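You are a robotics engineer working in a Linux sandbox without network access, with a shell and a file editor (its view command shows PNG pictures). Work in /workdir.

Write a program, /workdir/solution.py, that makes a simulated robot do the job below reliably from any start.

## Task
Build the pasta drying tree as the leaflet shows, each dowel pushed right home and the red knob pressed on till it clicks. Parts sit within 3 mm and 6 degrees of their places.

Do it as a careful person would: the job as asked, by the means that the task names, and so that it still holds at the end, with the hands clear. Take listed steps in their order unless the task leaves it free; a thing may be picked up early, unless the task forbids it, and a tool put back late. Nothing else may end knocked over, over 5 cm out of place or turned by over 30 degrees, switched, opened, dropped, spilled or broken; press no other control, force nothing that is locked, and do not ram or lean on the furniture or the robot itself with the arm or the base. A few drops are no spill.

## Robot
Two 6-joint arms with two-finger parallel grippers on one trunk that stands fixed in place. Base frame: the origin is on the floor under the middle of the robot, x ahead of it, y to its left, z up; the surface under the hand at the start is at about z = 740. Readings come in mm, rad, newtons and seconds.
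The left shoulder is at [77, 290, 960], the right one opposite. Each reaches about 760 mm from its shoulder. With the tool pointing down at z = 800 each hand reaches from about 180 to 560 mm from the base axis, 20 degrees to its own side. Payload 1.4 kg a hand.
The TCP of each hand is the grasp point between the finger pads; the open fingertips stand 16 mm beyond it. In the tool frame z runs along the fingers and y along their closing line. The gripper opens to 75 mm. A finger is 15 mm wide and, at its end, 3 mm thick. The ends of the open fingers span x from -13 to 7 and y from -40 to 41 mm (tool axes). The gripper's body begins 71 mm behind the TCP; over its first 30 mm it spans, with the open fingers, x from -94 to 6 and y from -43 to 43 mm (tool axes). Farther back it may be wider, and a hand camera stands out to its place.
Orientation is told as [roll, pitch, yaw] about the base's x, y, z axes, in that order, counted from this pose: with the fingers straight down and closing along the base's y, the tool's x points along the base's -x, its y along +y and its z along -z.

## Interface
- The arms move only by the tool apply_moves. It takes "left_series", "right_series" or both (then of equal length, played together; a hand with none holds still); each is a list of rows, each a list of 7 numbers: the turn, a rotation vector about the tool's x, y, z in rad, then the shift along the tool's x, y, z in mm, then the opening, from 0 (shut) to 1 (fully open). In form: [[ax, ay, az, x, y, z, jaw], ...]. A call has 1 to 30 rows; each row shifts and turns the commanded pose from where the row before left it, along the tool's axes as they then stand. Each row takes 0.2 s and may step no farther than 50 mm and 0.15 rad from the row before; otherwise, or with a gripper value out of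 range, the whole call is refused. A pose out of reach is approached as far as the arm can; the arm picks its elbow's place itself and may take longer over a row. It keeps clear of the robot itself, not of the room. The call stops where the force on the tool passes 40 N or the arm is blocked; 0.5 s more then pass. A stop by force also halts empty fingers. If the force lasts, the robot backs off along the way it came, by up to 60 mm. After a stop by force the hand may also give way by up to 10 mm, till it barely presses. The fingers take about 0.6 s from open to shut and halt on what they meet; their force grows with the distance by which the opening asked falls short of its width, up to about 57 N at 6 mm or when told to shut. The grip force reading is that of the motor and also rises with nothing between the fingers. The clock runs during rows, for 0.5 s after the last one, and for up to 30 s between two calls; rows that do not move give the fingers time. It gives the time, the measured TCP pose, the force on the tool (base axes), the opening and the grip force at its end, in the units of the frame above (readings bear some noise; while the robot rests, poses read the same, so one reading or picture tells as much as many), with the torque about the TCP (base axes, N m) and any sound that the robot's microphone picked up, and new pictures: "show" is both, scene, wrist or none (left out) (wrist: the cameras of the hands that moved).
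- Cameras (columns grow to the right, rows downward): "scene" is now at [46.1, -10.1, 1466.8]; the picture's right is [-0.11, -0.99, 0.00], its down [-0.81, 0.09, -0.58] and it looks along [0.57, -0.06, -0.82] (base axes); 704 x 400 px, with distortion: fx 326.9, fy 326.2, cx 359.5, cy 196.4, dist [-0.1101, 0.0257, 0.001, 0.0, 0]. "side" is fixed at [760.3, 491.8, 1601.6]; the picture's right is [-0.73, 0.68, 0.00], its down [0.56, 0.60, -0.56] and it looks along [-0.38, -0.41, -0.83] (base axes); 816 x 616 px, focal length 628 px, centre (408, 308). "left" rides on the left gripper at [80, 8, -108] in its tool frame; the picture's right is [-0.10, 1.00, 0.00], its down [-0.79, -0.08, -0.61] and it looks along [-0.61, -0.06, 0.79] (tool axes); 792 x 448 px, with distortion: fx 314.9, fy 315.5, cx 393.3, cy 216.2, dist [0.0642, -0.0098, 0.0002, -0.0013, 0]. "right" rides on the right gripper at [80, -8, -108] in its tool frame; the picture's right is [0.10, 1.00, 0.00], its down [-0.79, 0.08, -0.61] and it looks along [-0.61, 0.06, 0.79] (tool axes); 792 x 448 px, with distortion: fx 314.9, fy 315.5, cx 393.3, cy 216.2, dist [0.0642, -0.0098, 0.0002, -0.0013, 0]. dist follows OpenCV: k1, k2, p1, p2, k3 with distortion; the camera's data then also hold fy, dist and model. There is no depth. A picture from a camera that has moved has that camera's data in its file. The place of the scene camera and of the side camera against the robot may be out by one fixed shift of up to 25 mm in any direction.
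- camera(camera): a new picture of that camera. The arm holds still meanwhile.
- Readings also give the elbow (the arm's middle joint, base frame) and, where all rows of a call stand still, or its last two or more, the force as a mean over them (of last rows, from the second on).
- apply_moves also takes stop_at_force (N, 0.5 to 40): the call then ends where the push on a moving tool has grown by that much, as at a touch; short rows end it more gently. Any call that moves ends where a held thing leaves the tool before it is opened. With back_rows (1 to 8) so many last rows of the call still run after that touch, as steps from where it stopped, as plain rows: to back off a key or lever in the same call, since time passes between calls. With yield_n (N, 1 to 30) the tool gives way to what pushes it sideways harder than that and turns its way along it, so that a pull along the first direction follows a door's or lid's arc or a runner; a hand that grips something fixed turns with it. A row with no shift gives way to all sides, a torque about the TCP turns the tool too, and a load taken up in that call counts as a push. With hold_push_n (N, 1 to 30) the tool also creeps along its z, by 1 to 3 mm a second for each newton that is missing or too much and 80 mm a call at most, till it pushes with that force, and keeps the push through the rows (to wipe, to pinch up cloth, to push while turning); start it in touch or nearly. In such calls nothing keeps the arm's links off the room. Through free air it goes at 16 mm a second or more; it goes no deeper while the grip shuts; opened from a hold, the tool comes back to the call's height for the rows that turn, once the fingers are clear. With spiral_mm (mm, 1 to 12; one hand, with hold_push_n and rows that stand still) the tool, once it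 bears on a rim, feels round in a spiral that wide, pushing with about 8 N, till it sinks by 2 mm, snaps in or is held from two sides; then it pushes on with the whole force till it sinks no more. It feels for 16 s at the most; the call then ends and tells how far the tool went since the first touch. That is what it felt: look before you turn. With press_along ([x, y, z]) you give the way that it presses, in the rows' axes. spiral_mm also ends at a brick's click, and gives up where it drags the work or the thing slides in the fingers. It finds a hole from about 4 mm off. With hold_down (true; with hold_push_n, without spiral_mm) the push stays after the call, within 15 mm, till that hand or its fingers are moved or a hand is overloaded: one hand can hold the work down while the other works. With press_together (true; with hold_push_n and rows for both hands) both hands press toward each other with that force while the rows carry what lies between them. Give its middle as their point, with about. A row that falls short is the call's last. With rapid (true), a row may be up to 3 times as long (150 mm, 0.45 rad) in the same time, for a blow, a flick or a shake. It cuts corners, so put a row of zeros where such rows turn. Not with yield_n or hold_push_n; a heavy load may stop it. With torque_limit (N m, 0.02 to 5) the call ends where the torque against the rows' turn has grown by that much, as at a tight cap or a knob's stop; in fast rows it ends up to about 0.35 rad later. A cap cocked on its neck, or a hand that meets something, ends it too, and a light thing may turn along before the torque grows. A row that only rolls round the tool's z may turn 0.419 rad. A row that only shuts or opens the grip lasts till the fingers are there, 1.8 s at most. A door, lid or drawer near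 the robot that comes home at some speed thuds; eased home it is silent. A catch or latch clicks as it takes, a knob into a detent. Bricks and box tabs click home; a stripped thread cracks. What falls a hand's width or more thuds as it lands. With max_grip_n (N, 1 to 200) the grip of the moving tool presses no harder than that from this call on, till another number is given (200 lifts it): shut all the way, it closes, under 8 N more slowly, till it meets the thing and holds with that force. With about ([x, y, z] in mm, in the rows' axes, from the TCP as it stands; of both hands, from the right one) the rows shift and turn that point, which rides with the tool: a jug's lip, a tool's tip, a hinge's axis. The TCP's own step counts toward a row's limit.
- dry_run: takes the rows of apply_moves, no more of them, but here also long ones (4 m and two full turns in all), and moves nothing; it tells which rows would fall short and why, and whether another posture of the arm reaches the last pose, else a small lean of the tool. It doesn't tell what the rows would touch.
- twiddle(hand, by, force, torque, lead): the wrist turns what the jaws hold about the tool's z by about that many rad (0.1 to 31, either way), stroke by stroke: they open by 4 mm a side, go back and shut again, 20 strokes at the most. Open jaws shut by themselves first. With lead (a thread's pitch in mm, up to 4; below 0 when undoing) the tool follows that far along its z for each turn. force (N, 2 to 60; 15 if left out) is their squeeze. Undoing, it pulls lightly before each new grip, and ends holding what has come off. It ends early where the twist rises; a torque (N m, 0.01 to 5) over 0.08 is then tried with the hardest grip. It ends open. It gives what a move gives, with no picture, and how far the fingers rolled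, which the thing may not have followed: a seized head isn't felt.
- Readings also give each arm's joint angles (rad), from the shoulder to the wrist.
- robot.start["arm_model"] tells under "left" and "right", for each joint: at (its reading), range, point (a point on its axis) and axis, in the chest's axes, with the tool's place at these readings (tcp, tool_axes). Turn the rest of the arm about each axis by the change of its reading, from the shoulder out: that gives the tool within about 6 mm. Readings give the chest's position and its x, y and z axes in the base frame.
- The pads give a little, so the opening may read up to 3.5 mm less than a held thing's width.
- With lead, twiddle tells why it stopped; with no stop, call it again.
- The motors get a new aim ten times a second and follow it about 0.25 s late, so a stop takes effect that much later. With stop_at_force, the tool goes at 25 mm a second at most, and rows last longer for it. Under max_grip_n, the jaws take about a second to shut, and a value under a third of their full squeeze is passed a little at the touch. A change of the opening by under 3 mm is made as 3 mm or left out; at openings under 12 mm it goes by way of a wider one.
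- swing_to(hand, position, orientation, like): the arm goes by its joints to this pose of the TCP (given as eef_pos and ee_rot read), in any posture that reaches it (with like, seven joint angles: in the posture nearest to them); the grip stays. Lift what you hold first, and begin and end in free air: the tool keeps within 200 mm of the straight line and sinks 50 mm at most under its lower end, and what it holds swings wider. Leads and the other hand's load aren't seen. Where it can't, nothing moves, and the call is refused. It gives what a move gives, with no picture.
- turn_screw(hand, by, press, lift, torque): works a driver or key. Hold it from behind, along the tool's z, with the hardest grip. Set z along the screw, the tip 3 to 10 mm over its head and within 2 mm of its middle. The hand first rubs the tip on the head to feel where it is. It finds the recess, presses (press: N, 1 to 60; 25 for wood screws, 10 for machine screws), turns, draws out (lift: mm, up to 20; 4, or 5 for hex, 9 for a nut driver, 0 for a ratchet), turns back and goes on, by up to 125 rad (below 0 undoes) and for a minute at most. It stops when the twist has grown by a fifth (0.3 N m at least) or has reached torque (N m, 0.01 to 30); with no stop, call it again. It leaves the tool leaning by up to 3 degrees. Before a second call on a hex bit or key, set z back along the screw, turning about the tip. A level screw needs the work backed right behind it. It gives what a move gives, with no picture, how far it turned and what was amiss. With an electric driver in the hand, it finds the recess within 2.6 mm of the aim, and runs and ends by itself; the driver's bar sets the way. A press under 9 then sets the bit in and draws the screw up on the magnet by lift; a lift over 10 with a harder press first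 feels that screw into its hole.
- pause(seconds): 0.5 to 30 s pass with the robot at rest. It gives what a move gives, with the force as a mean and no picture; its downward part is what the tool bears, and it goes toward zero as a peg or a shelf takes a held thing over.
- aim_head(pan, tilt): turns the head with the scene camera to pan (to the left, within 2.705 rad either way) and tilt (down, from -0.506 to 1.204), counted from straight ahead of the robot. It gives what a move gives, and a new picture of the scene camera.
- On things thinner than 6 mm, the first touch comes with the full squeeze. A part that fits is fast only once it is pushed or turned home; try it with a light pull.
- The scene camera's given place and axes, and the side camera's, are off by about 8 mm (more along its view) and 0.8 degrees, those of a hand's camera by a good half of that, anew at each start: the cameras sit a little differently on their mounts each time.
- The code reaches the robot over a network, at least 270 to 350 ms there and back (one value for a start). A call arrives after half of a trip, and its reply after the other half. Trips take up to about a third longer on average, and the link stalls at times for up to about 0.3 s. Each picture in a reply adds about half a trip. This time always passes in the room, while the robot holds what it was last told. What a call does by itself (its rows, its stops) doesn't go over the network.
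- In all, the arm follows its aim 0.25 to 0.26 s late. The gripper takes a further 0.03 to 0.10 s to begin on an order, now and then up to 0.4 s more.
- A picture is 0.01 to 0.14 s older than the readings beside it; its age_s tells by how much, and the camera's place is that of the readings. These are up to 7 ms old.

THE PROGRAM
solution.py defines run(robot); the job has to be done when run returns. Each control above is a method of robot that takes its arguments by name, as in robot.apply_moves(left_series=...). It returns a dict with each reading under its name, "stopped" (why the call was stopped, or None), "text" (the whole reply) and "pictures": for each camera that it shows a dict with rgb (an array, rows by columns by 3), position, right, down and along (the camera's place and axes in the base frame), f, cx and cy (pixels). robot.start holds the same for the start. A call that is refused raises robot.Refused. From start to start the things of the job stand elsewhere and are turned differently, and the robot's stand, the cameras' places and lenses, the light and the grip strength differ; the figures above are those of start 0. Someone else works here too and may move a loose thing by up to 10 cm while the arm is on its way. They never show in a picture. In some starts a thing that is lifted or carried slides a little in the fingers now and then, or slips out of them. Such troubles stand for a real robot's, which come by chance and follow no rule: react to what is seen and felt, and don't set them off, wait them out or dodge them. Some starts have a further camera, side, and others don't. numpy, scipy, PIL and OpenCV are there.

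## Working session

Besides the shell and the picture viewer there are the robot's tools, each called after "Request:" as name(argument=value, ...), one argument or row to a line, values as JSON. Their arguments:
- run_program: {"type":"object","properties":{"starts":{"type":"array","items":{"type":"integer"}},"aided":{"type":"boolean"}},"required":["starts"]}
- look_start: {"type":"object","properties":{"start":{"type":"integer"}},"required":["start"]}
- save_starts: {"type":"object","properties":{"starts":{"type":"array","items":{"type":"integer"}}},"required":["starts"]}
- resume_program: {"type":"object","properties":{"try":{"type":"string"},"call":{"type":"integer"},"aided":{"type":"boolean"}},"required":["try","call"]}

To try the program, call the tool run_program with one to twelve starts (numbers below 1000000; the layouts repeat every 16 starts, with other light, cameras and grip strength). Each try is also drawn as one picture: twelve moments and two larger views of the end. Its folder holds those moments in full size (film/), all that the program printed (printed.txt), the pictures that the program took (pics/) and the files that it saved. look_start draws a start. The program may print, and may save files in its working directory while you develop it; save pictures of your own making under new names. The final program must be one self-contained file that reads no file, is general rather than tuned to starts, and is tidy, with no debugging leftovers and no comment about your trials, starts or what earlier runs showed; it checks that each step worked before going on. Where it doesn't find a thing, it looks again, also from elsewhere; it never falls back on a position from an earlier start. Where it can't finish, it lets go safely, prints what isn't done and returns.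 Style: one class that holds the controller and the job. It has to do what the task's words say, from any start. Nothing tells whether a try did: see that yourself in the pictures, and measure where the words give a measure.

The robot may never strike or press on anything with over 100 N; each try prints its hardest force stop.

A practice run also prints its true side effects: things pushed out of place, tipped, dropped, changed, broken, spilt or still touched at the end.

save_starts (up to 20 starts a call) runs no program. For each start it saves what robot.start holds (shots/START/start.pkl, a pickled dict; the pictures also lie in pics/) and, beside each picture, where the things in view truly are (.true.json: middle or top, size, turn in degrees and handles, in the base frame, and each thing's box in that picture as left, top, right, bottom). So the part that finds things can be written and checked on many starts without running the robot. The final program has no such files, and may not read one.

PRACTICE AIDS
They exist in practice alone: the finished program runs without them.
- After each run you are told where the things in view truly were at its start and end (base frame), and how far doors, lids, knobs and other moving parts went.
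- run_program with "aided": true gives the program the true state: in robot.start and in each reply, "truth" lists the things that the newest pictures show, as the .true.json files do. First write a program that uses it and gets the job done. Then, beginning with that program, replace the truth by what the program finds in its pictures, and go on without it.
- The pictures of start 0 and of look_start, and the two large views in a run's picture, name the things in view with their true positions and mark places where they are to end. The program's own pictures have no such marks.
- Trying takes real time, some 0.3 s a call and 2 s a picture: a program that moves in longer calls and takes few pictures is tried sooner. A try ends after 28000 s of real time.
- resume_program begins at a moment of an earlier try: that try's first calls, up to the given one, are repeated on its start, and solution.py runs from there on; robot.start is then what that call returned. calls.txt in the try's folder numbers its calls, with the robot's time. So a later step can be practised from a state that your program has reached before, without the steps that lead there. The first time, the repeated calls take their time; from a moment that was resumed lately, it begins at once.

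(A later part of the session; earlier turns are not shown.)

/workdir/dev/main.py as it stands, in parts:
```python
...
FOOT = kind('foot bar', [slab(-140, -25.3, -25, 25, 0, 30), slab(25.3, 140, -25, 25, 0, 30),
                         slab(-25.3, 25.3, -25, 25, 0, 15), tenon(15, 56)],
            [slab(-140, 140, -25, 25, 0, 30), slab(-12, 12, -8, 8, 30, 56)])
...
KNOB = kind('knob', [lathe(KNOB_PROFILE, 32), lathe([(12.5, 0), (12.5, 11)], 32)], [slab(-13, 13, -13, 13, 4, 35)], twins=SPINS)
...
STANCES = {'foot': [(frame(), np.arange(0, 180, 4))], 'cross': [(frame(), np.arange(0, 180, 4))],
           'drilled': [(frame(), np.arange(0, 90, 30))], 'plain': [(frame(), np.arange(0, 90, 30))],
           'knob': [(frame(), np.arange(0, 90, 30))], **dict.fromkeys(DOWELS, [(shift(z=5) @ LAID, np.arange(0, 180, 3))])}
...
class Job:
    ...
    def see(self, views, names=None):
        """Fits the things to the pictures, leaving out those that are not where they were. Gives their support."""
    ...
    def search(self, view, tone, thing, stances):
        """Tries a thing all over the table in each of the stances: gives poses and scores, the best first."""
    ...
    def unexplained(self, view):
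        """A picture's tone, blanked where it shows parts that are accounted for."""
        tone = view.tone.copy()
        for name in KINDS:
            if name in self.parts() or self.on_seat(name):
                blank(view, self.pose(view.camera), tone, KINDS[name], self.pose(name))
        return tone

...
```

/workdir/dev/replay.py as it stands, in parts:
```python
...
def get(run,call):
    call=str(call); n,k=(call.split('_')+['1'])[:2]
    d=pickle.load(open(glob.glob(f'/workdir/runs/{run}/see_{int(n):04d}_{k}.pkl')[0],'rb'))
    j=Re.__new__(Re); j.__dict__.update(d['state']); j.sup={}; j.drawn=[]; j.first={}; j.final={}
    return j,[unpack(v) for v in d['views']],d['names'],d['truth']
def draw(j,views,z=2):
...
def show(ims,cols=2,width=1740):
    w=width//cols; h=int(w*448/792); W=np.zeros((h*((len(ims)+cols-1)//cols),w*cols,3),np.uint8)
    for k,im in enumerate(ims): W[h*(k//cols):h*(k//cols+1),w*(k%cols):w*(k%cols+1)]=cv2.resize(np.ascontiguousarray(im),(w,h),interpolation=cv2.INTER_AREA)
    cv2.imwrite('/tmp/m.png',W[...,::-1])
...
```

```bash
cd /workdir/runs; awk '/STEP the drilled/,0' 036_start17/notes.txt | cut -c1-170 | tail -62; echo ======; awk '/STEP the plain/,0' 036_start4/notes.txt | cut -c1-170 | tail -60
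```

```text
[169 286s] refit drilled 0.98 merit 90 0.2s
[169 286s] miss drilled [ 1.  -0.1 -1.4] [-0.2 -0.3  0.2]
[169 286s] miss drilled [ 1.  -0.1 26.6] [-0.2 -0.3  0.2]
[172 290s] see lr cross=100 d1=84 d2=89 d3=98 d4=97 d5=97 d6=98 d7=100 d8=99 foot=100 knob=100 plain=96  0.5s
[172 290s] refit drilled 1.00 merit 90 0.3s
[172 290s] miss drilled [ 0.4 -0.2 18.4] [-0.1  0.  -0.2]
[172 290s] true [ -1.  -1. 141.] z[883.0, 1060.0] yaw0.0 tilt0
[173 294s] lean right 3 felt -2 err 0.02
[175 294s] see lr cross=97 d1=91 d2=85 d3=99 d4=91 d5=90 d6=98 d7=99 d8=99 foot=97 knob=99 plain=84  1.0s
[175 294s] refit drilled 1.00 merit 94 0.3s
[175 294s] miss drilled [0.4 0.4 0.6] [-0.  -0.2 -0.5]
[175 294s] true [  0.  -1. 123.] z[865.0, 1042.0] yaw0.0 tilt0
[176 298s] lean right 8 felt -8 err 0.03
[181 303s] see lr cross=100 d1=87 d2=88 d3=96 d4=93 d5=86 d6=97 d7=100 d8=99 drilled=85 foot=97 knob=100 plain=93  0.7s
[181 303s] miss drilled [0.1 0.2 1.2] [ 0.   0.  -0.4]
[181 303s] true [ -1.   0. 123.] z[865.0, 1042.0] yaw0.0 tilt0
[181 303s] DONE the drilled post True 110s real 43s cpu 231MB
[181 303s] STEP dowel 1
[181 303s] CHECKPOINT dowel 1
[181 303s] GRIP drilled right p68 [ 3.  3. 55.] cost 0.8
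[185 317s] see r d1=96 d2=86 d4=90 d5=98 d6=86 d7=95 d8=83 drilled=42 plain=100  0.4s
[187 320s] see r d1=89 d2=98 d4=87 d5=93 d6=100 d7=98 d8=95 drilled=41 plain=100 MISSED drilled 0.7s
[187 320s] see r drilled=38 plain=100 MISSED drilled 0.2s
[187 320s] FAIL dowel 1 RuntimeError('the drilled post is not where it was') confirm:1313 < take_hold:1371 < take_hold:1927 < turn_tree:1642 < add_dowel:1685
[187 320s] CHECKPOINT failed
[190 331s] see s cross=99 d1=100 d2=100 d3=100 d4=100 d5=100 d6=100 d7=100 d8=100 drilled=57 foot=96 knob=87 plain=95  0.8s
[192 337s] see r cross=100 d1=100 d2=97 d3=100 d4=86 d5=76 d6=90 d7=100 d8=100 drilled=56 foot=100 plain=40 MISSED plain 1.3s
[192 337s] GRIP drilled right p68 [ 3.  3. 55.] cost 0.8
[194 341s] see r d1=99 d2=94 d4=89 d5=100 d6=100 d7=98 d8=91 drilled=36 plain=32 MISSED drilled plain 0.7s
[194 341s] see r drilled=36 plain=32 MISSED drilled plain 0.2s
[194 341s] FAIL dowel 1 RuntimeError('the drilled post is not where it was') confirm:1313 < take_hold:1369 < take_hold:1927 < turn_tree:1642 < add_dowel:1685
[194 341s] CHECKPOINT failed
[197 351s] see s cross=98 d1=100 d2=100 d3=100 d4=100 d5=100 d6=100 d7=100 d8=100 drilled=56 foot=100 knob=95 plain=96  1.2s
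[199 357s] see r cross=100 d1=100 d2=97 d3=93 d4=86 d5=81 d6=90 d7=85 d8=80 drilled=47 foot=100 plain=29 MISSED plain 2.4s
[199 357s] GRIP drilled right p68 [ 3.  3. 55.] cost 0.8
[201 361s] see r d1=94 d2=96 d4=94 d5=96 d6=100 d7=98 d8=87 drilled=39 plain=34 MISSED drilled plain 1.0s
[201 361s] see r drilled=39 plain=34 MISSED drilled plain 0.2s
[201 361s] FAIL dowel 1 RuntimeError('the drilled post is not where it was') confirm:1313 < take_hold:1369 < take_hold:1927 < turn_tree:1642 < add_dowel:1685
[201 361s] CHECKPOINT failed
[204 371s] see s cross=98 d1=100 d2=100 d3=100 d4=100 d5=100 d6=100 d7=99 d8=100 drilled=37 foot=97 knob=86 plain=95 MISSED drilled 2.0s
[206 378s] see r cross=100 d1=98 d2=100 d3=79 d4=77 d5=78 d6=94 d7=79 d8=73 drilled=50 foot=100 plain=34 MISSED plain 1.2s
[206 378s] GRIP drilled right p68 [ 3.  3. 55.] cost 0.8
[208 382s] see r d1=96 d2=92 d4=91 d5=92 d6=89 d7=93 d8=88 drilled=42 plain=32 MISSED plain 0.7s
[210 385s] see r d1=99 d2=96 d4=92 d5=97 d6=100 d7=94 d8=94 drilled=38 plain=38 MISSED drilled plain 0.6s
[210 385s] see r drilled=42 plain=38 MISSED drilled plain 0.1s
[210 385s] FAIL dowel 1 RuntimeError('the drilled post is not where it was') confirm:1313 < take_hold:1371 < take_hold:1927 < turn_tree:1642 < add_dowel:1685
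[210 385s] CHECKPOINT failed
[213 396s] see s cross=98 d1=100 d2=100 d3=100 d4=100 d5=100 d6=100 d7=99 d8=100 drilled=35 foot=100 knob=88 plain=95 MISSED drilled 2.3s
[215 402s] see r cross=100 d1=100 d2=94 d3=90 d4=85 d5=72 d6=99 d7=86 d8=91 drilled=54 foot=100 plain=36 MISSED plain 0.8s
[215 402s] GRIP drilled right p68 [ 3.  3. 55.] cost 0.8
[217 406s] see r d1=95 d2=93 d4=97 d5=96 d6=100 d7=100 d8=91 drilled=39 plain=31 MISSED drilled plain 0.8s
[217 406s] see r drilled=39 plain=30 MISSED drilled plain 0.2s
[217 406s] FAIL dowel 1 RuntimeError('the drilled post is not where it was') confirm:1313 < take_hold:1369 < take_hold:1927 < turn_tree:1642 < add_dowel:1685
[217 406s] CHECKPOINT failed
[220 416s] see s cross=98 d1=100 d2=100 d3=100 d4=100 d5=100 d6=100 d7=99 d8=100 drilled=56 foot=100 knob=85 plain=91  2.1s
[222 422s] see r cross=100 d1=98 d2=97 d3=91 d4=85 d5=78 d6=85 d7=100 d8=93 drilled=54 foot=100 plain=33 MISSED plain 1.0s
[222 422s] GRIP drilled right p68 [ 3.  3. 55.] cost 0.8
[224 426s] see r d1=92 d2=89 d4=87 d5=92 d6=100 d7=95 d8=88 drilled=42 plain=33 MISSED plain 0.7s
[226 429s] see r d1=93 d2=100 d4=91 d5=90 d6=100 d7=98 d8=89 drilled=41 plain=100 MISSED drilled 0.6s
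[226 429s] see r drilled=41 plain=100 MISSED drilled 0.2s
[226 429s] FAIL dowel 1 RuntimeError('the drilled post is not where it was') confirm:1313 < take_hold:1371 < take_hold:1927 < turn_tree:1642 < add_dowel:1685
[226 429s] CHECKPOINT failed
======
[205 411s] see s d1=100 d2=99 d3=100 d4=100 d5=97 d6=93 d7=98 d8=93 drilled=67 knob=98  0.3s
[206 413s] see s d1=99 d2=100 d3=100 d4=100 d5=87 d6=63 d7=88 d8=56 drilled=64 knob=81  0.3s
[207 416s] see s d1=100 d2=100 d3=100 d4=100 d5=100 d6=99 d7=100 d8=99 drilled=63 knob=95  0.3s
[209 419s] see s d1=100 d2=100 d3=100 d4=98 d5=96 d6=100 d7=100 d8=81 drilled=67 knob=92  0.4s
[210 421s] see s d1=100 d2=100 d3=100 d4=99 d5=99 d6=96 d7=100 d8=81 drilled=67 knob=92  0.3s
[211 424s] see s d1=100 d2=100 d3=99 d4=100 d5=85 d6=64 d7=69 d8=60 drilled=67 knob=96  0.3s
[212 427s] see s d1=100 d2=100 d3=100 d4=100 d5=100 d6=99 d7=100 d8=95 drilled=66 knob=95  0.3s
[214 431s] see s d1=100 d2=97 d3=100 d4=100 d5=100 d6=93 d7=98 d8=88 drilled=64 knob=98  0.3s
[215 434s] see s d1=100 d2=100 d3=98 d4=100 d5=83 d6=55 d7=79 d8=53 drilled=67 knob=97  0.3s
[216 436s] see s d1=100 d2=100 d3=99 d4=100 d5=100 d6=100 d7=100 d8=93 drilled=65 knob=100  0.3s
[217 439s] FAIL the plain post RuntimeError('the foot bar is nowhere to be seen') make_sure:1287 < add_part:1735
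[217 439s] CHECKPOINT failed
[218 440s] see s d1=100 d2=100 d3=100 d4=100 d5=96 d6=93 d7=98 d8=90 drilled=64 knob=98  0.3s
[219 443s] see s d1=100 d2=100 d3=99 d4=100 d5=82 d6=58 d7=75 d8=61 drilled=68 knob=91  0.3s
[220 446s] see s d1=100 d2=100 d3=100 d4=100 d5=100 d6=100 d7=100 d8=97 drilled=65 knob=100  0.3s
[222 449s] see s d1=100 d2=100 d3=98 d4=100 d5=97 d6=84 d7=99 d8=88 drilled=65 knob=98  0.3s
[223 451s] see s d1=100 d2=100 d3=98 d4=100 d5=97 d6=84 d7=99 d8=89 drilled=68 knob=98  0.3s
[224 454s] see s d1=99 d2=100 d3=100 d4=98 d5=94 d6=61 d7=78 d8=54 drilled=66 knob=96  0.3s
[225 457s] see s d1=100 d2=100 d3=100 d4=100 d5=100 d6=99 d7=100 d8=99 drilled=67 knob=97  0.3s
[227 461s] see s d1=100 d2=98 d3=100 d4=100 d5=98 d6=93 d7=95 d8=89 drilled=66 knob=98  0.4s
[228 464s] see s d1=100 d2=100 d3=100 d4=100 d5=89 d6=57 d7=76 d8=60 drilled=65 knob=94  0.3s
[229 467s] see s d1=100 d2=100 d3=100 d4=100 d5=100 d6=98 d7=100 d8=98 drilled=65 knob=100  0.4s
[230 470s] FAIL the plain post RuntimeError('the foot bar is nowhere to be seen') make_sure:1287 < add_part:1735
[230 470s] CHECKPOINT failed
[231 471s] see s d1=100 d2=100 d3=100 d4=100 d5=98 d6=96 d7=100 d8=90 drilled=71 knob=98  0.3s
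[232 474s] see s d1=100 d2=100 d3=98 d4=100 d5=88 d6=59 d7=71 d8=60 drilled=67 knob=97  0.4s
[233 477s] see s d1=100 d2=100 d3=100 d4=100 d5=100 d6=100 d7=100 d8=97 drilled=66 knob=100  0.3s
[235 480s] see s d1=100 d2=99 d3=100 d4=100 d5=96 d6=94 d7=98 d8=87 drilled=64 knob=98  0.3s
[236 482s] see s d1=100 d2=99 d3=100 d4=100 d5=96 d6=94 d7=98 d8=90 drilled=64 knob=98  0.4s
[237 485s] see s d1=100 d2=100 d3=100 d4=100 d5=89 d6=55 d7=81 d8=60 drilled=78 knob=92  0.4s
[238 488s] see s d1=100 d2=100 d3=100 d4=100 d5=100 d6=98 d7=100 d8=98 drilled=73 knob=100  0.4s
[240 492s] see s d1=100 d2=100 d3=100 d4=100 d5=98 d6=96 d7=100 d8=89 drilled=70 knob=98  0.4s
[241 495s] see s d1=100 d2=100 d3=100 d4=100 d5=88 d6=56 d7=72 d8=57 drilled=64 knob=97  0.6s
[242 498s] see s d1=100 d2=100 d3=100 d4=99 d5=100 d6=100 d7=100 d8=97 drilled=63 knob=97  0.4s
[243 501s] FAIL the plain post RuntimeError('the foot bar is nowhere to be seen') make_sure:1287 < add_part:1735
[243 501s] CHECKPOINT failed
[244 503s] see s d1=100 d2=100 d3=100 d4=100 d5=95 d6=96 d7=100 d8=88 drilled=68 knob=98  0.4s
[245 506s] see s d1=100 d2=100 d3=98 d4=100 d5=84 d6=55 d7=83 d8=54 drilled=66 knob=92  0.4s
[246 509s] see s d1=100 d2=100 d3=100 d4=100 d5=100 d6=97 d7=100 d8=99 drilled=63 knob=97  0.6s
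[248 512s] see s d1=100 d2=96 d3=100 d4=100 d5=97 d6=94 d7=98 d8=89 drilled=69 knob=92  0.4s
[249 514s] see s d1=100 d2=98 d3=100 d4=100 d5=96 d6=93 d7=98 d8=88 drilled=69 knob=92  0.5s
[250 517s] see s d1=100 d2=100 d3=100 d4=100 d5=81 d6=53 d7=64 d8=56 drilled=67 knob=97  0.4s
[251 520s] see s d1=100 d2=100 d3=100 d4=100 d5=100 d6=100 d7=100 d8=99 drilled=64 knob=98  0.4s
[253 524s] see s d1=100 d2=100 d3=100 d4=100 d5=97 d6=96 d7=98 d8=88 drilled=71 knob=92  0.4s
[254 527s] see s d1=100 d2=99 d3=100 d4=100 d5=80 d6=58 d7=67 d8=60 drilled=64 knob=97  0.3s
[255 530s] see s d1=100 d2=100 d3=100 d4=100 d5=100 d6=99 d7=100 d8=99 drilled=65 knob=98  0.3s
[256 532s] FAIL the plain post RuntimeError('the foot bar is nowhere to be seen') make_sure:1287 < add_part:1735
[256 532s] CHECKPOINT failed
[257 534s] see s d1=100 d2=96 d3=100 d4=100 d5=96 d6=93 d7=98 d8=89 drilled=67 knob=92  0.3s
[258 537s] see s d1=100 d2=100 d3=98 d4=100 d5=90 d6=55 d7=75 d8=60 drilled=63 knob=87  0.3s
[259 540s] see s d1=100 d2=100 d3=100 d4=100 d5=100 d6=99 d7=100 d8=99 drilled=65 knob=100  0.4s
[261 542s] see s d1=100 d2=100 d3=100 d4=100 d5=97 d6=96 d7=100 d8=95 drilled=65 knob=92  0.3s
[262 545s] see s d1=100 d2=100 d3=100 d4=100 d5=97 d6=90 d7=100 d8=95 drilled=65 knob=98  1.1s
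[263 548s] see s d1=100 d2=100 d3=97 d4=100 d5=92 d6=59 d7=74 d8=61 drilled=64 knob=92  0.3s
[264 551s] see s d1=100 d2=100 d3=99 d4=100 d5=100 d6=100 d7=100 d8=97 drilled=64 knob=97  0.4s
[266 555s] see s d1=100 d2=100 d3=100 d4=100 d5=100 d6=96 d7=98 d8=89 drilled=67 knob=98  0.4s
[267 558s] see s d1=100 d2=100 d3=100 d4=100 d5=94 d6=56 d7=86 d8=60 drilled=80 knob=90  0.3s
[268 561s] see s d1=100 d2=100 d3=100 d4=100 d5=100 d6=98 d7=100 d8=98 drilled=66 knob=100  0.4s
[269 564s] FAIL the plain post RuntimeError('the foot bar is nowhere to be seen') make_sure:1287 < add_part:1735
[269 564s] CHECKPOINT failed
```

```bash
cd /workdir/dev; cat replay.py off.py; ls ../runs/036_start17 | head -20; ls ../runs/036_start17/pics | head; python3 replay.py 036_start17 185 187 192
```

```text
"""replay.py RUN CALL[_k] ... : redoes a look with the present code and draws it to /tmp/m.png"""
import sys,glob,time
from off import *
class Re(Job):
    def fit(s,sights):
        super().fit(sights)
        for x in sights:
            if len(x.picks): x.hits=(x.trust/(1+(x.errors/2)**4)).max(1)>0.25
    def support(s,name,sights):
        v=s.sup[name]=super().support(name,sights); s.first.setdefault(name,[Box(view=x.view,pixels=x.line.pixels,hits=x.hits) for x in sights]); s.final[name]=[Box(view=x.view,pixels=x.line.pixels,hits=x.hits) for x in sights]; return v
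def unpack(v):
    v=Box(**v); v.image=cv2.imdecode(v.image,1).astype(np.float32)
    red,_,blue=np.moveaxis(np.log(v.image+15),-1,0); v.tone=red-blue+0.5*np.minimum(blue,4.3); return v
def get(run,call):
    call=str(call); n,k=(call.split('_')+['1'])[:2]
    d=pickle.load(open(glob.glob(f'/workdir/runs/{run}/see_{int(n):04d}_{k}.pkl')[0],'rb'))
    j=Re.__new__(Re); j.__dict__.update(d['state']); j.sup={}; j.drawn=[]; j.first={}; j.final={}
    return j,[unpack(v) for v in d['views']],d['names'],d['truth']
def draw(j,views,z=2):
    out=[]
    for view in views:
        im=cv2.resize(np.clip(view.image,0,255).astype(np.uint8),None,fx=z,fy=z,interpolation=cv2.INTER_CUBIC)
        for xs in j.final.values():
            for x in xs:
                if x.view is view:
                    for p,hit in zip(x.pixels,x.hits):
                        cv2.circle(im,tuple(int(v) for v in np.round(((p+0.5)*z-0.5)*16)),14,(0,255,0) if hit else (255,0,255),-1,cv2.LINE_AA,4)
        out.append(im if view.camera=='scene' else im[::-1,::-1])
    return out
def show(ims,cols=2,width=1740):
    w=width//cols; h=int(w*448/792); W=np.zeros((h*((len(ims)+cols-1)//cols),w*cols,3),np.uint8)
    for k,im in enumerate(ims): W[h*(k//cols):h*(k//cols+1),w*(k%cols):w*(k%cols+1)]=cv2.resize(np.ascontiguousarray(im),(w,h),interpolation=cv2.INTER_AREA)
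    cv2.imwrite('/tmp/m.png',W[...,::-1])
def misses(j):
    return ' | '.join(f"{n} {j.miss(n,(JOINS[n].base if n in JOINS else 'drilled'),j.seats[n])[:3].round(1)}" for n in j.seats if n in j.things())
if __name__=='__main__':
    ims=[]
    for call in sys.argv[2:]:
        j,views,names,truth=get(sys.argv[1],call); t=time.time()
        seen=j.see(views,names)
        print(call,f'{time.time()-t:.1f}s',' '.join(f'{n.replace("dowel ","d")}={100*v:.0f}' for n,v in sorted(j.sup.items())))
        ims+=draw(j,views)
    show(ims,2 if len(ims)>1 else 1,1740 if len(ims)>1 else 1400)
from main import *
import pickle
np.set_printoptions(precision=2,suppress=True,linewidth=200)
def load(path):
    j=Job.__new__(Job); j.__dict__.update(pickle.load(open('/workdir/runs/'+path,'rb'))); return j
calls.txt
film
film.png
notes.txt
pics
printed.txt
see_0010_1.pkl
see_0010_10.pkl
see_0010_11.pkl
see_0010_12.pkl
see_0010_13.pkl
see_0010_14.pkl
see_0010_2.pkl
see_0010_3.pkl
see_0010_4.pkl
see_0010_5.pkl
see_0010_6.pkl
see_0010_7.pkl
see_0010_8.pkl
see_0010_9.pkl
000_left.json
000_left.png
000_right.json
000_right.png
000_scene.json
000_scene.png
000_side.json
000_side.png
002_left.json
002_left.png
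185 0.4s d1=95 d2=86 d4=95 d5=98 d6=98 d7=98 d8=90 drilled=42 plain=100
187 0.7s d1=89 d2=100 d4=87 d5=93 d6=100 d7=97 d8=96 drilled=41 plain=100
192 0.5s cross=100 d1=100 d2=97 d3=100 d4=86 d5=77 d6=90 d7=100 d8=100 drilled=59 foot=100 plain=43
```

View /tmp/m.png

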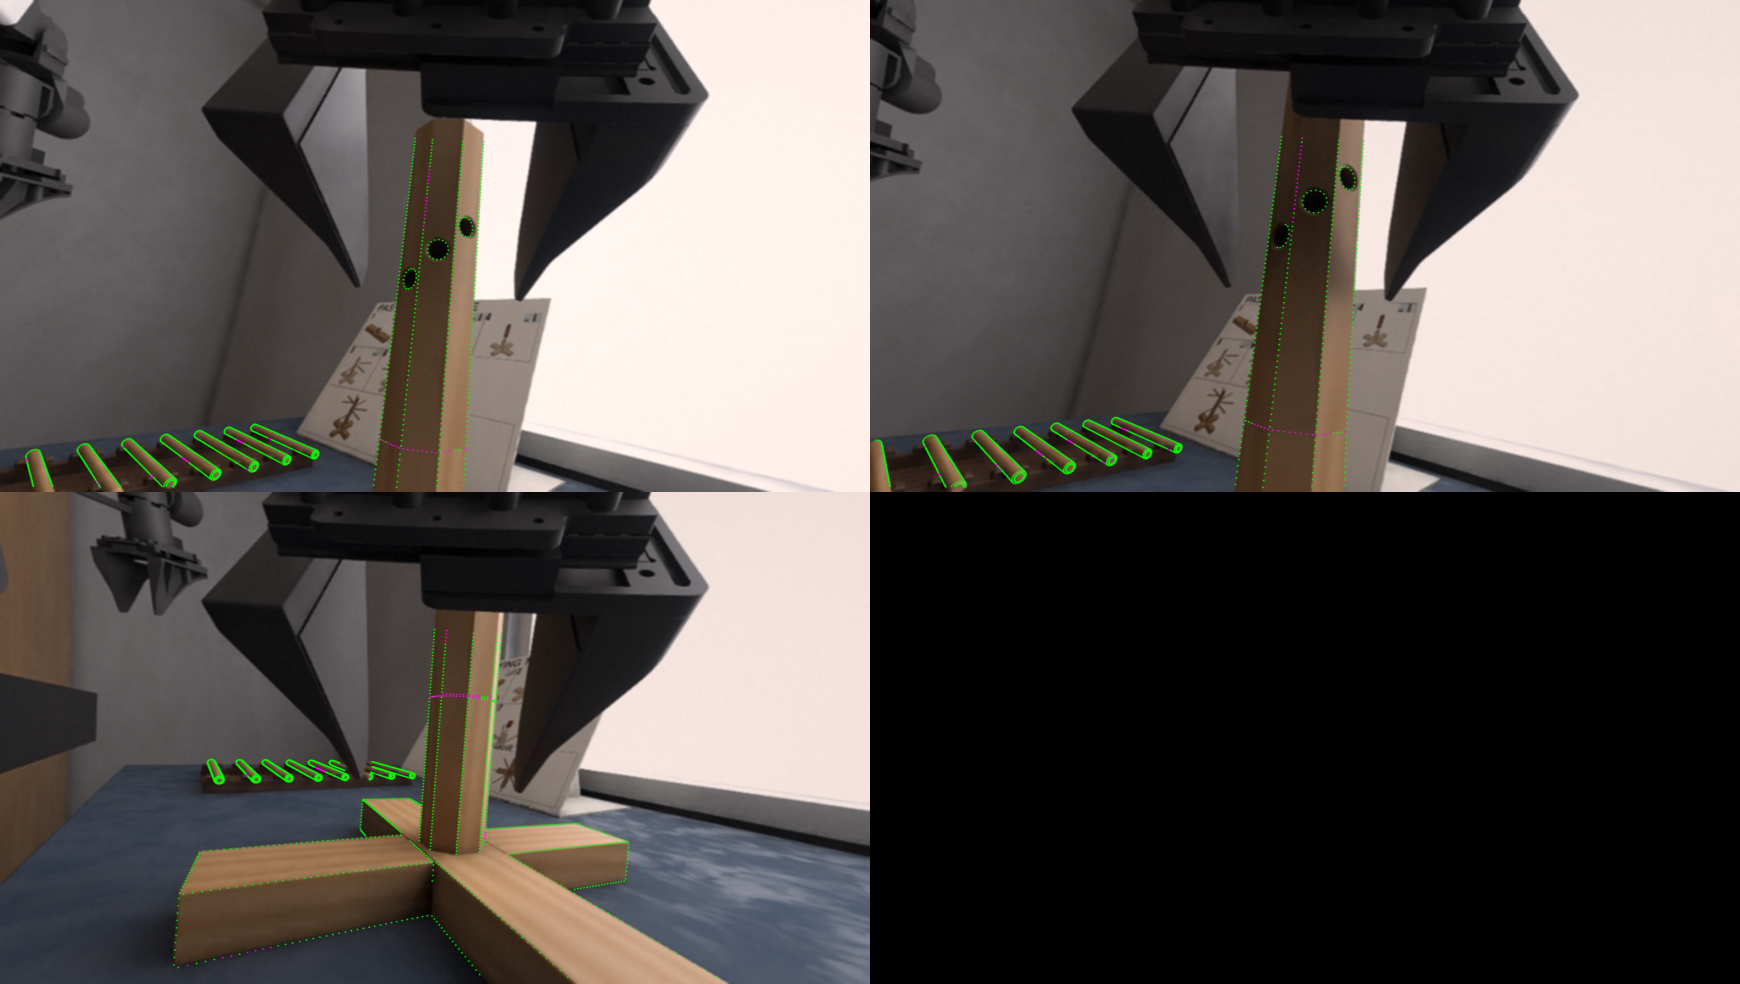

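```bash
cd /workdir/dev; grep -B8 "^\[199 .*FAIL" ../runs/036_start4/notes.txt | cut -c1-170;  grep -B6 "^\[188 .*FAIL" ../runs/036_start22/notes.txt | cut -c1-170; grep -B6 "^\[203 .*FAIL" ../runs/036_start30/notes.txt | cut -c1-170; grep -B6 "^\[222 .*FAIL" ../runs/036_start16/notes.txt | cut -c1-170
cat > multi.py <<'EOF'
"""multi.py RUN:CALL ... : like replay, over several runs"""
from replay import *
ims=[]
for a in sys.argv[1:]:
    run,call=a.split(':'); j,views,names,truth=get(run,call)
    seen=j.see(views,names)
    print(a,' '.join(f'{n.replace("dowel ","d")}={100*v:.0f}' for n,v in sorted(j.sup.items())))
    ims+=draw(j,views)
show(ims,2 if len(ims)>1 else 1,1740 if len(ims)>1 else 1400)
EOF
python3 multi.py 036_start4:199 036_start22:188 036_start30:203
```

```text
[196 382s] see lr cross=99 drilled=94 foot=97 knob=92  0.5s
[196 382s] refit plain 0.95 merit 82 0.5s
[196 382s] miss plain [-0.1  0.6  1.4] [ 0.2  0.4 -0.1]
[196 382s] true [ 0.  0. 63.] z[770.0, 891.0] yaw0.0 tilt0
[197 386s] lean right 18 felt -17 err 0.09
[199 386s] see lr cross=99 drilled=94 foot=41 knob=92 MISSED foot 0.6s
[199 386s] see lr cross=99 foot=39 MISSED foot 0.4s
[199 386s] refit plain 0.79 merit 77 77 77 77 77 77 77 77 7.2s
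[199 386s] FAIL the plain post RuntimeError('the foot bar is not where it was') confirm:1313 < feel:1553 < feel:1936 < press:1583 < mount:1621 < add_part:1743
[182 361s] refit drilled 0.93 merit 72 65 65 65 72 65 65 65 7.2s
[182 361s] miss drilled [0.4 0.4 0.5] [ 0.   0.1 -0.5]
[182 361s] true [ -2.   0. 123.] z[865.0, 1042.0] yaw-180.0 tilt1
[183 367s] lean right 9 felt -8 err 0.04
[188 372s] see lr d1=100 d2=81 d3=57 d4=61 d5=85 d6=94 d7=76 d8=81 drilled=63 knob=100 plain=20 MISSED plain 1.1s
[188 372s] see lr drilled=63 plain=32 MISSED plain 0.4s
[188 372s] FAIL the drilled post RuntimeError('the plain post is not where it was') confirm:1313 < feel:1553 < feel:1936 < mount:1623 < add_part:1743
[200 336s] miss drilled [ 0.5 -0.9 13.2] [-0.3 -0.2 -0.1]
[200 336s] true [  0.   0. 135.] z[878.0, 1055.0] yaw180.0 tilt0
[201 340s] lean right 3 felt -1 err 0.01
[203 340s] see lr d1=96 d2=95 d5=100 d6=75 d8=92 knob=100 plain=24 MISSED plain 0.9s
[203 340s] see lr plain=28 MISSED plain 0.2s
[203 340s] refit drilled 0.98 merit 88 0.4s
[203 340s] FAIL the drilled post RuntimeError('the plain post is not where it was') confirm:1313 < feel:1553 < feel:1936 < press:1583 < mount:1621 < add_part:1743
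[216 410s] miss drilled [ 2.8  0.5 49.8] [ 0.9 -0.1  0.5]
[219 413s] see lr d1=67 d4=96 knob=100 plain=100  0.2s
[219 413s] refit drilled 0.48 merit 84 0.1s
[219 413s] miss drilled [ 1.1 -3.3  2. ] [-0.1  0.3  0.3]
[222 417s] see lr d1=81 d4=94 knob=100 plain=94  0.4s
[222 417s] refit drilled 0.28 merit 84 0.2s
[222 417s] FAIL the drilled post RuntimeError('the drilled post is not where it was') confirm:1313 < line_up:1541 < enter:1560 < mount:1620 < add_part:1743
036_start4:199 cross=99 drilled=94 foot=41 knob=92
036_start22:188 d1=100 d2=79 d3=56 d4=59 d5=82 d6=91 d7=75 d8=87 drilled=78 knob=100 plain=28
036_start30:203 d1=96 d2=94 d5=100 d6=84 d8=92 knob=100 plain=29
```

View /tmp/m.png

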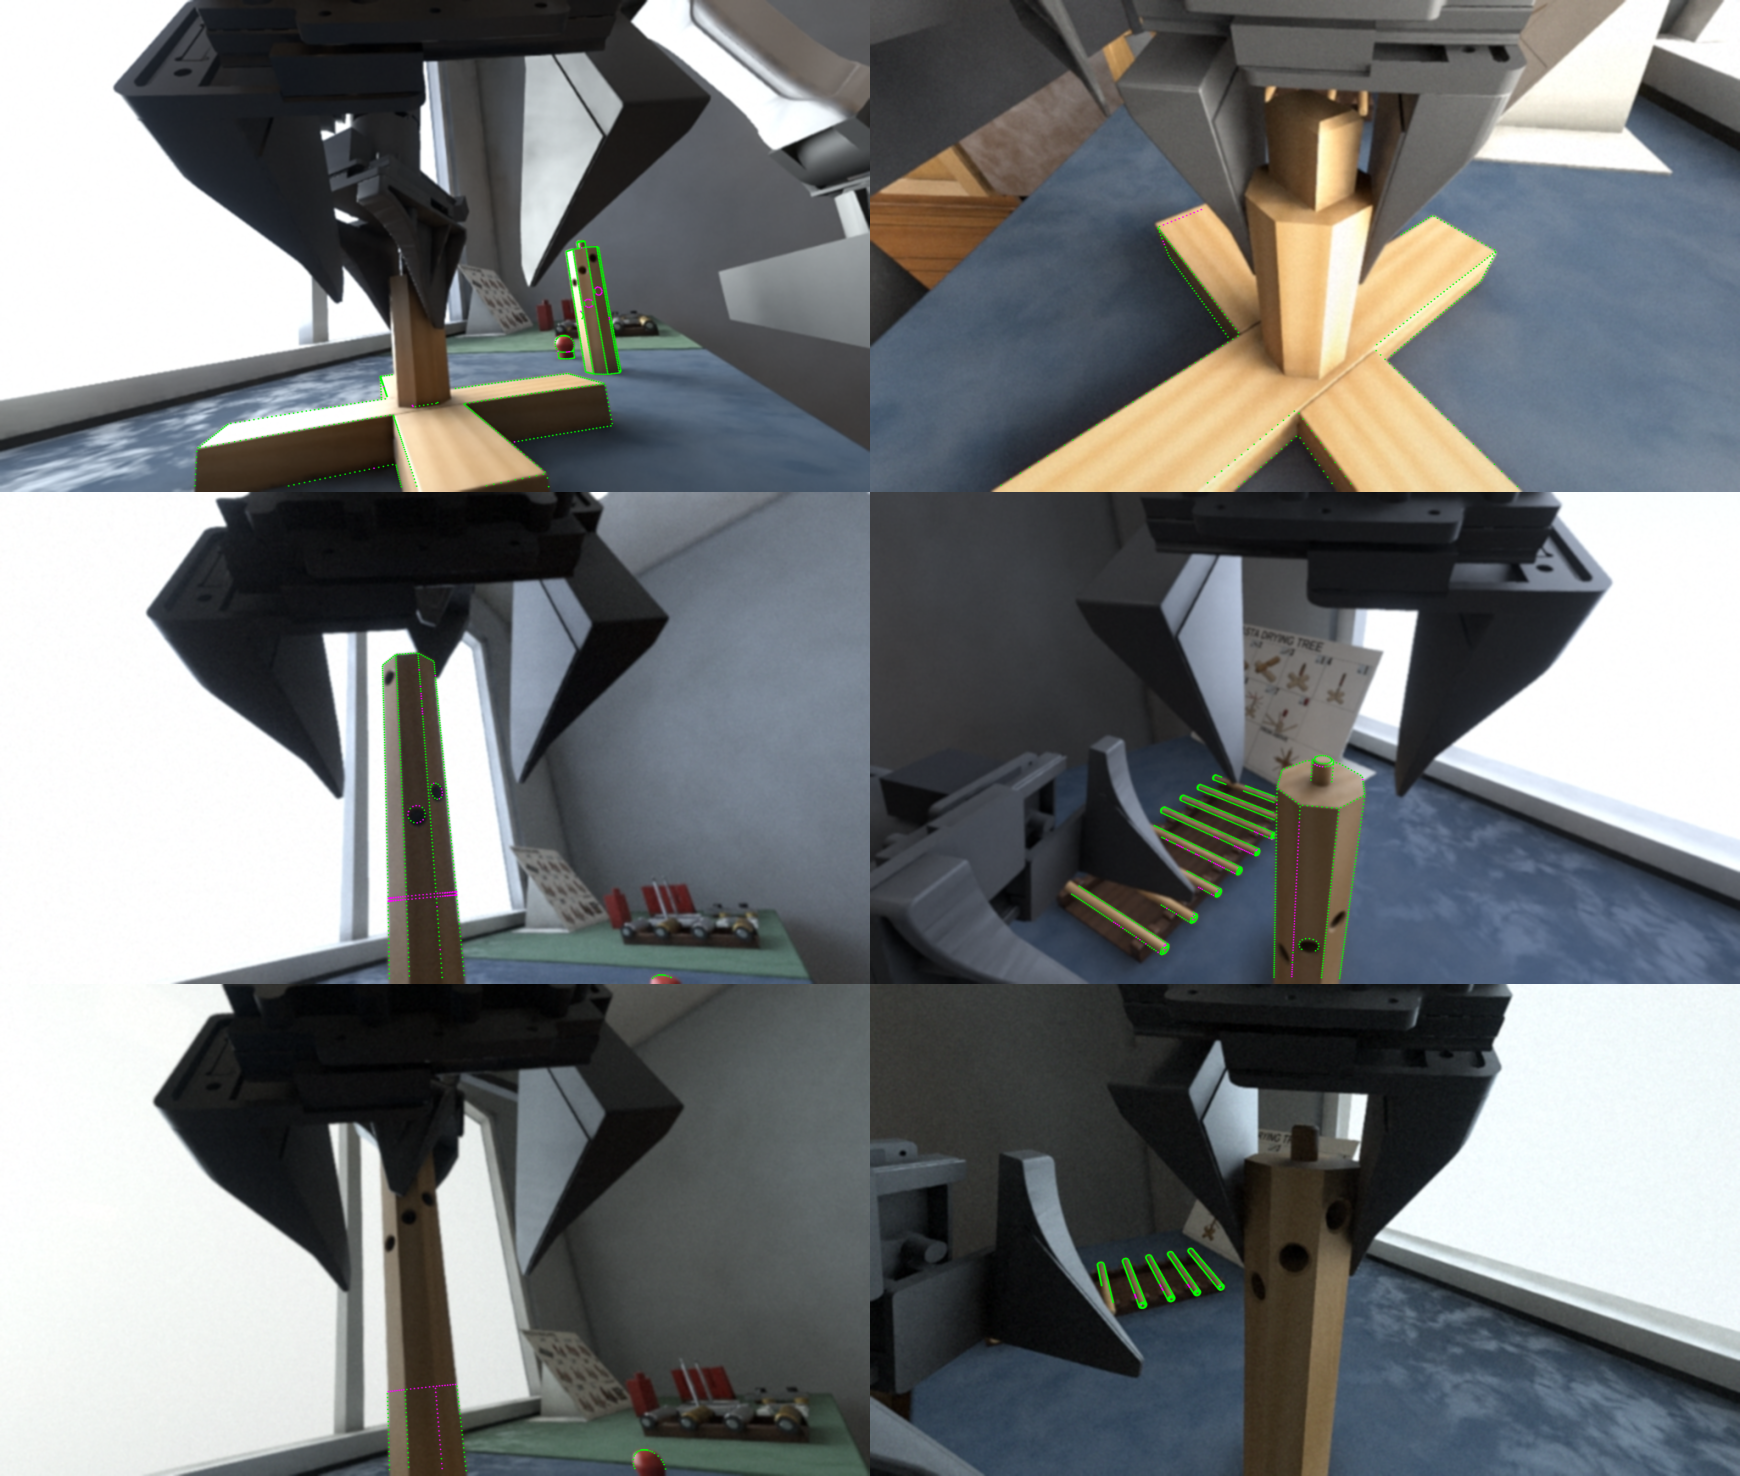

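```bash
cd /workdir/dev; cat > /tmp/t.py <<'EOF'
import sys; sys.path.insert(0,'/workdir/dev')
from replay import *
j,views,names,truth=get('036_start4',199); j.see(views,names); a=draw(j,views,4)[1]
j2,views,names,truth=get('036_start4',196); j2.see(views,names); b=draw(j2,views,4)[1]
j3,v3,names,truth=get('036_start4',218); c=np.clip(v3[0].image,0,255).astype(np.uint8)
j4,v4,names,truth=get('036_start15',14); d=np.clip(v4[0].image,0,255).astype(np.uint8)
show([a[600:1400,900:2400],b[600:1400,900:2400],c,d])
print(j3.lost, j3.parents)
tone=j3.unexplained(v3[0]); p,s=j3.search(v3[0],tone,FOOT,STANCES['foot']); print(s[:5],p[0][:3,3])
p,s=j3.search(v3[0],v3[0].tone,FOOT,STANCES['foot']); print(s[:5],p[0][:3,3])
tone=j4.unexplained(v4[0]); p,s=j4.search(v4[0],tone,KNOB,STANCES['knob']); print(s[:5],p[:1,:3,3])
p,s=j4.search(v4[0],v4[0].tone,KNOB,STANCES['knob']); print(s[:5],p[:1,:3,3])
EOF
python3 /tmp/t.py; grep -B22 "^\[199 .*FAIL" ../runs/036_start4/notes.txt | grep -E "lean|miss|true" | cut -c1-120
```

```text
{'foot'} {'stand': None, 'neck': 'stand', 'scene': 'neck', 'left arm': None, 'left hand': 'left arm', 'right arm': None, 'right hand': 'right arm', 'left': 'left hand', 'right': 'right hand', 'leaflet': None, 'foot': None, 'cross': 'foot', 'drilled': None, 'plain': 'foot', 'knob': None, 'dowel 1': None, 'dowel 2': None, 'dowel 3': None, 'dowel 4': None, 'dowel 5': None, 'dowel 6': None, 'dowel 7': None, 'dowel 8': None, 'rack': None}
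[0.47 0.46 0.46 0.46 0.44] [408.33 -66.67 740.  ]
[0.71 0.68 0.66 0.61 0.53] [416.67 -83.33 740.  ]
[0.27 0.26 0.25 0.2  0.2 ] [[ 321.   -195.67  740.  ]]
[0.45 0.45 0.39 0.34 0.33] [[ 316.67 -200.    740.  ]]
[187 372s] miss plain [-0.1  0.6  1.5] [-0.1  0.2 -0.1]
[187 372s] true [-1.  0. 63.] z[770.0, 891.0] yaw0.0 tilt0
[188 376s] lean right 9 felt -10 err 0.05
[190 376s] miss plain [-0.1  0.6  1.6] [-0.3  0.2 -0.2]
[190 376s] true [-1. -1. 63.] z[770.0, 892.0] yaw0.0 tilt1
[191 379s] lean right 12 felt -12 err 0.06
[193 379s] miss plain [-0.1  0.6  1.4] [ 0.1  0.2 -0.1]
[193 379s] true [ 0.  0. 63.] z[770.0, 891.0] yaw0.0 tilt0
[194 382s] lean right 15 felt -15 err 0.08
[196 382s] miss plain [-0.1  0.6  1.4] [ 0.2  0.4 -0.1]
[196 382s] true [ 0.  0. 63.] z[770.0, 891.0] yaw0.0 tilt0
[197 386s] lean right 18 felt -17 err 0.09
```

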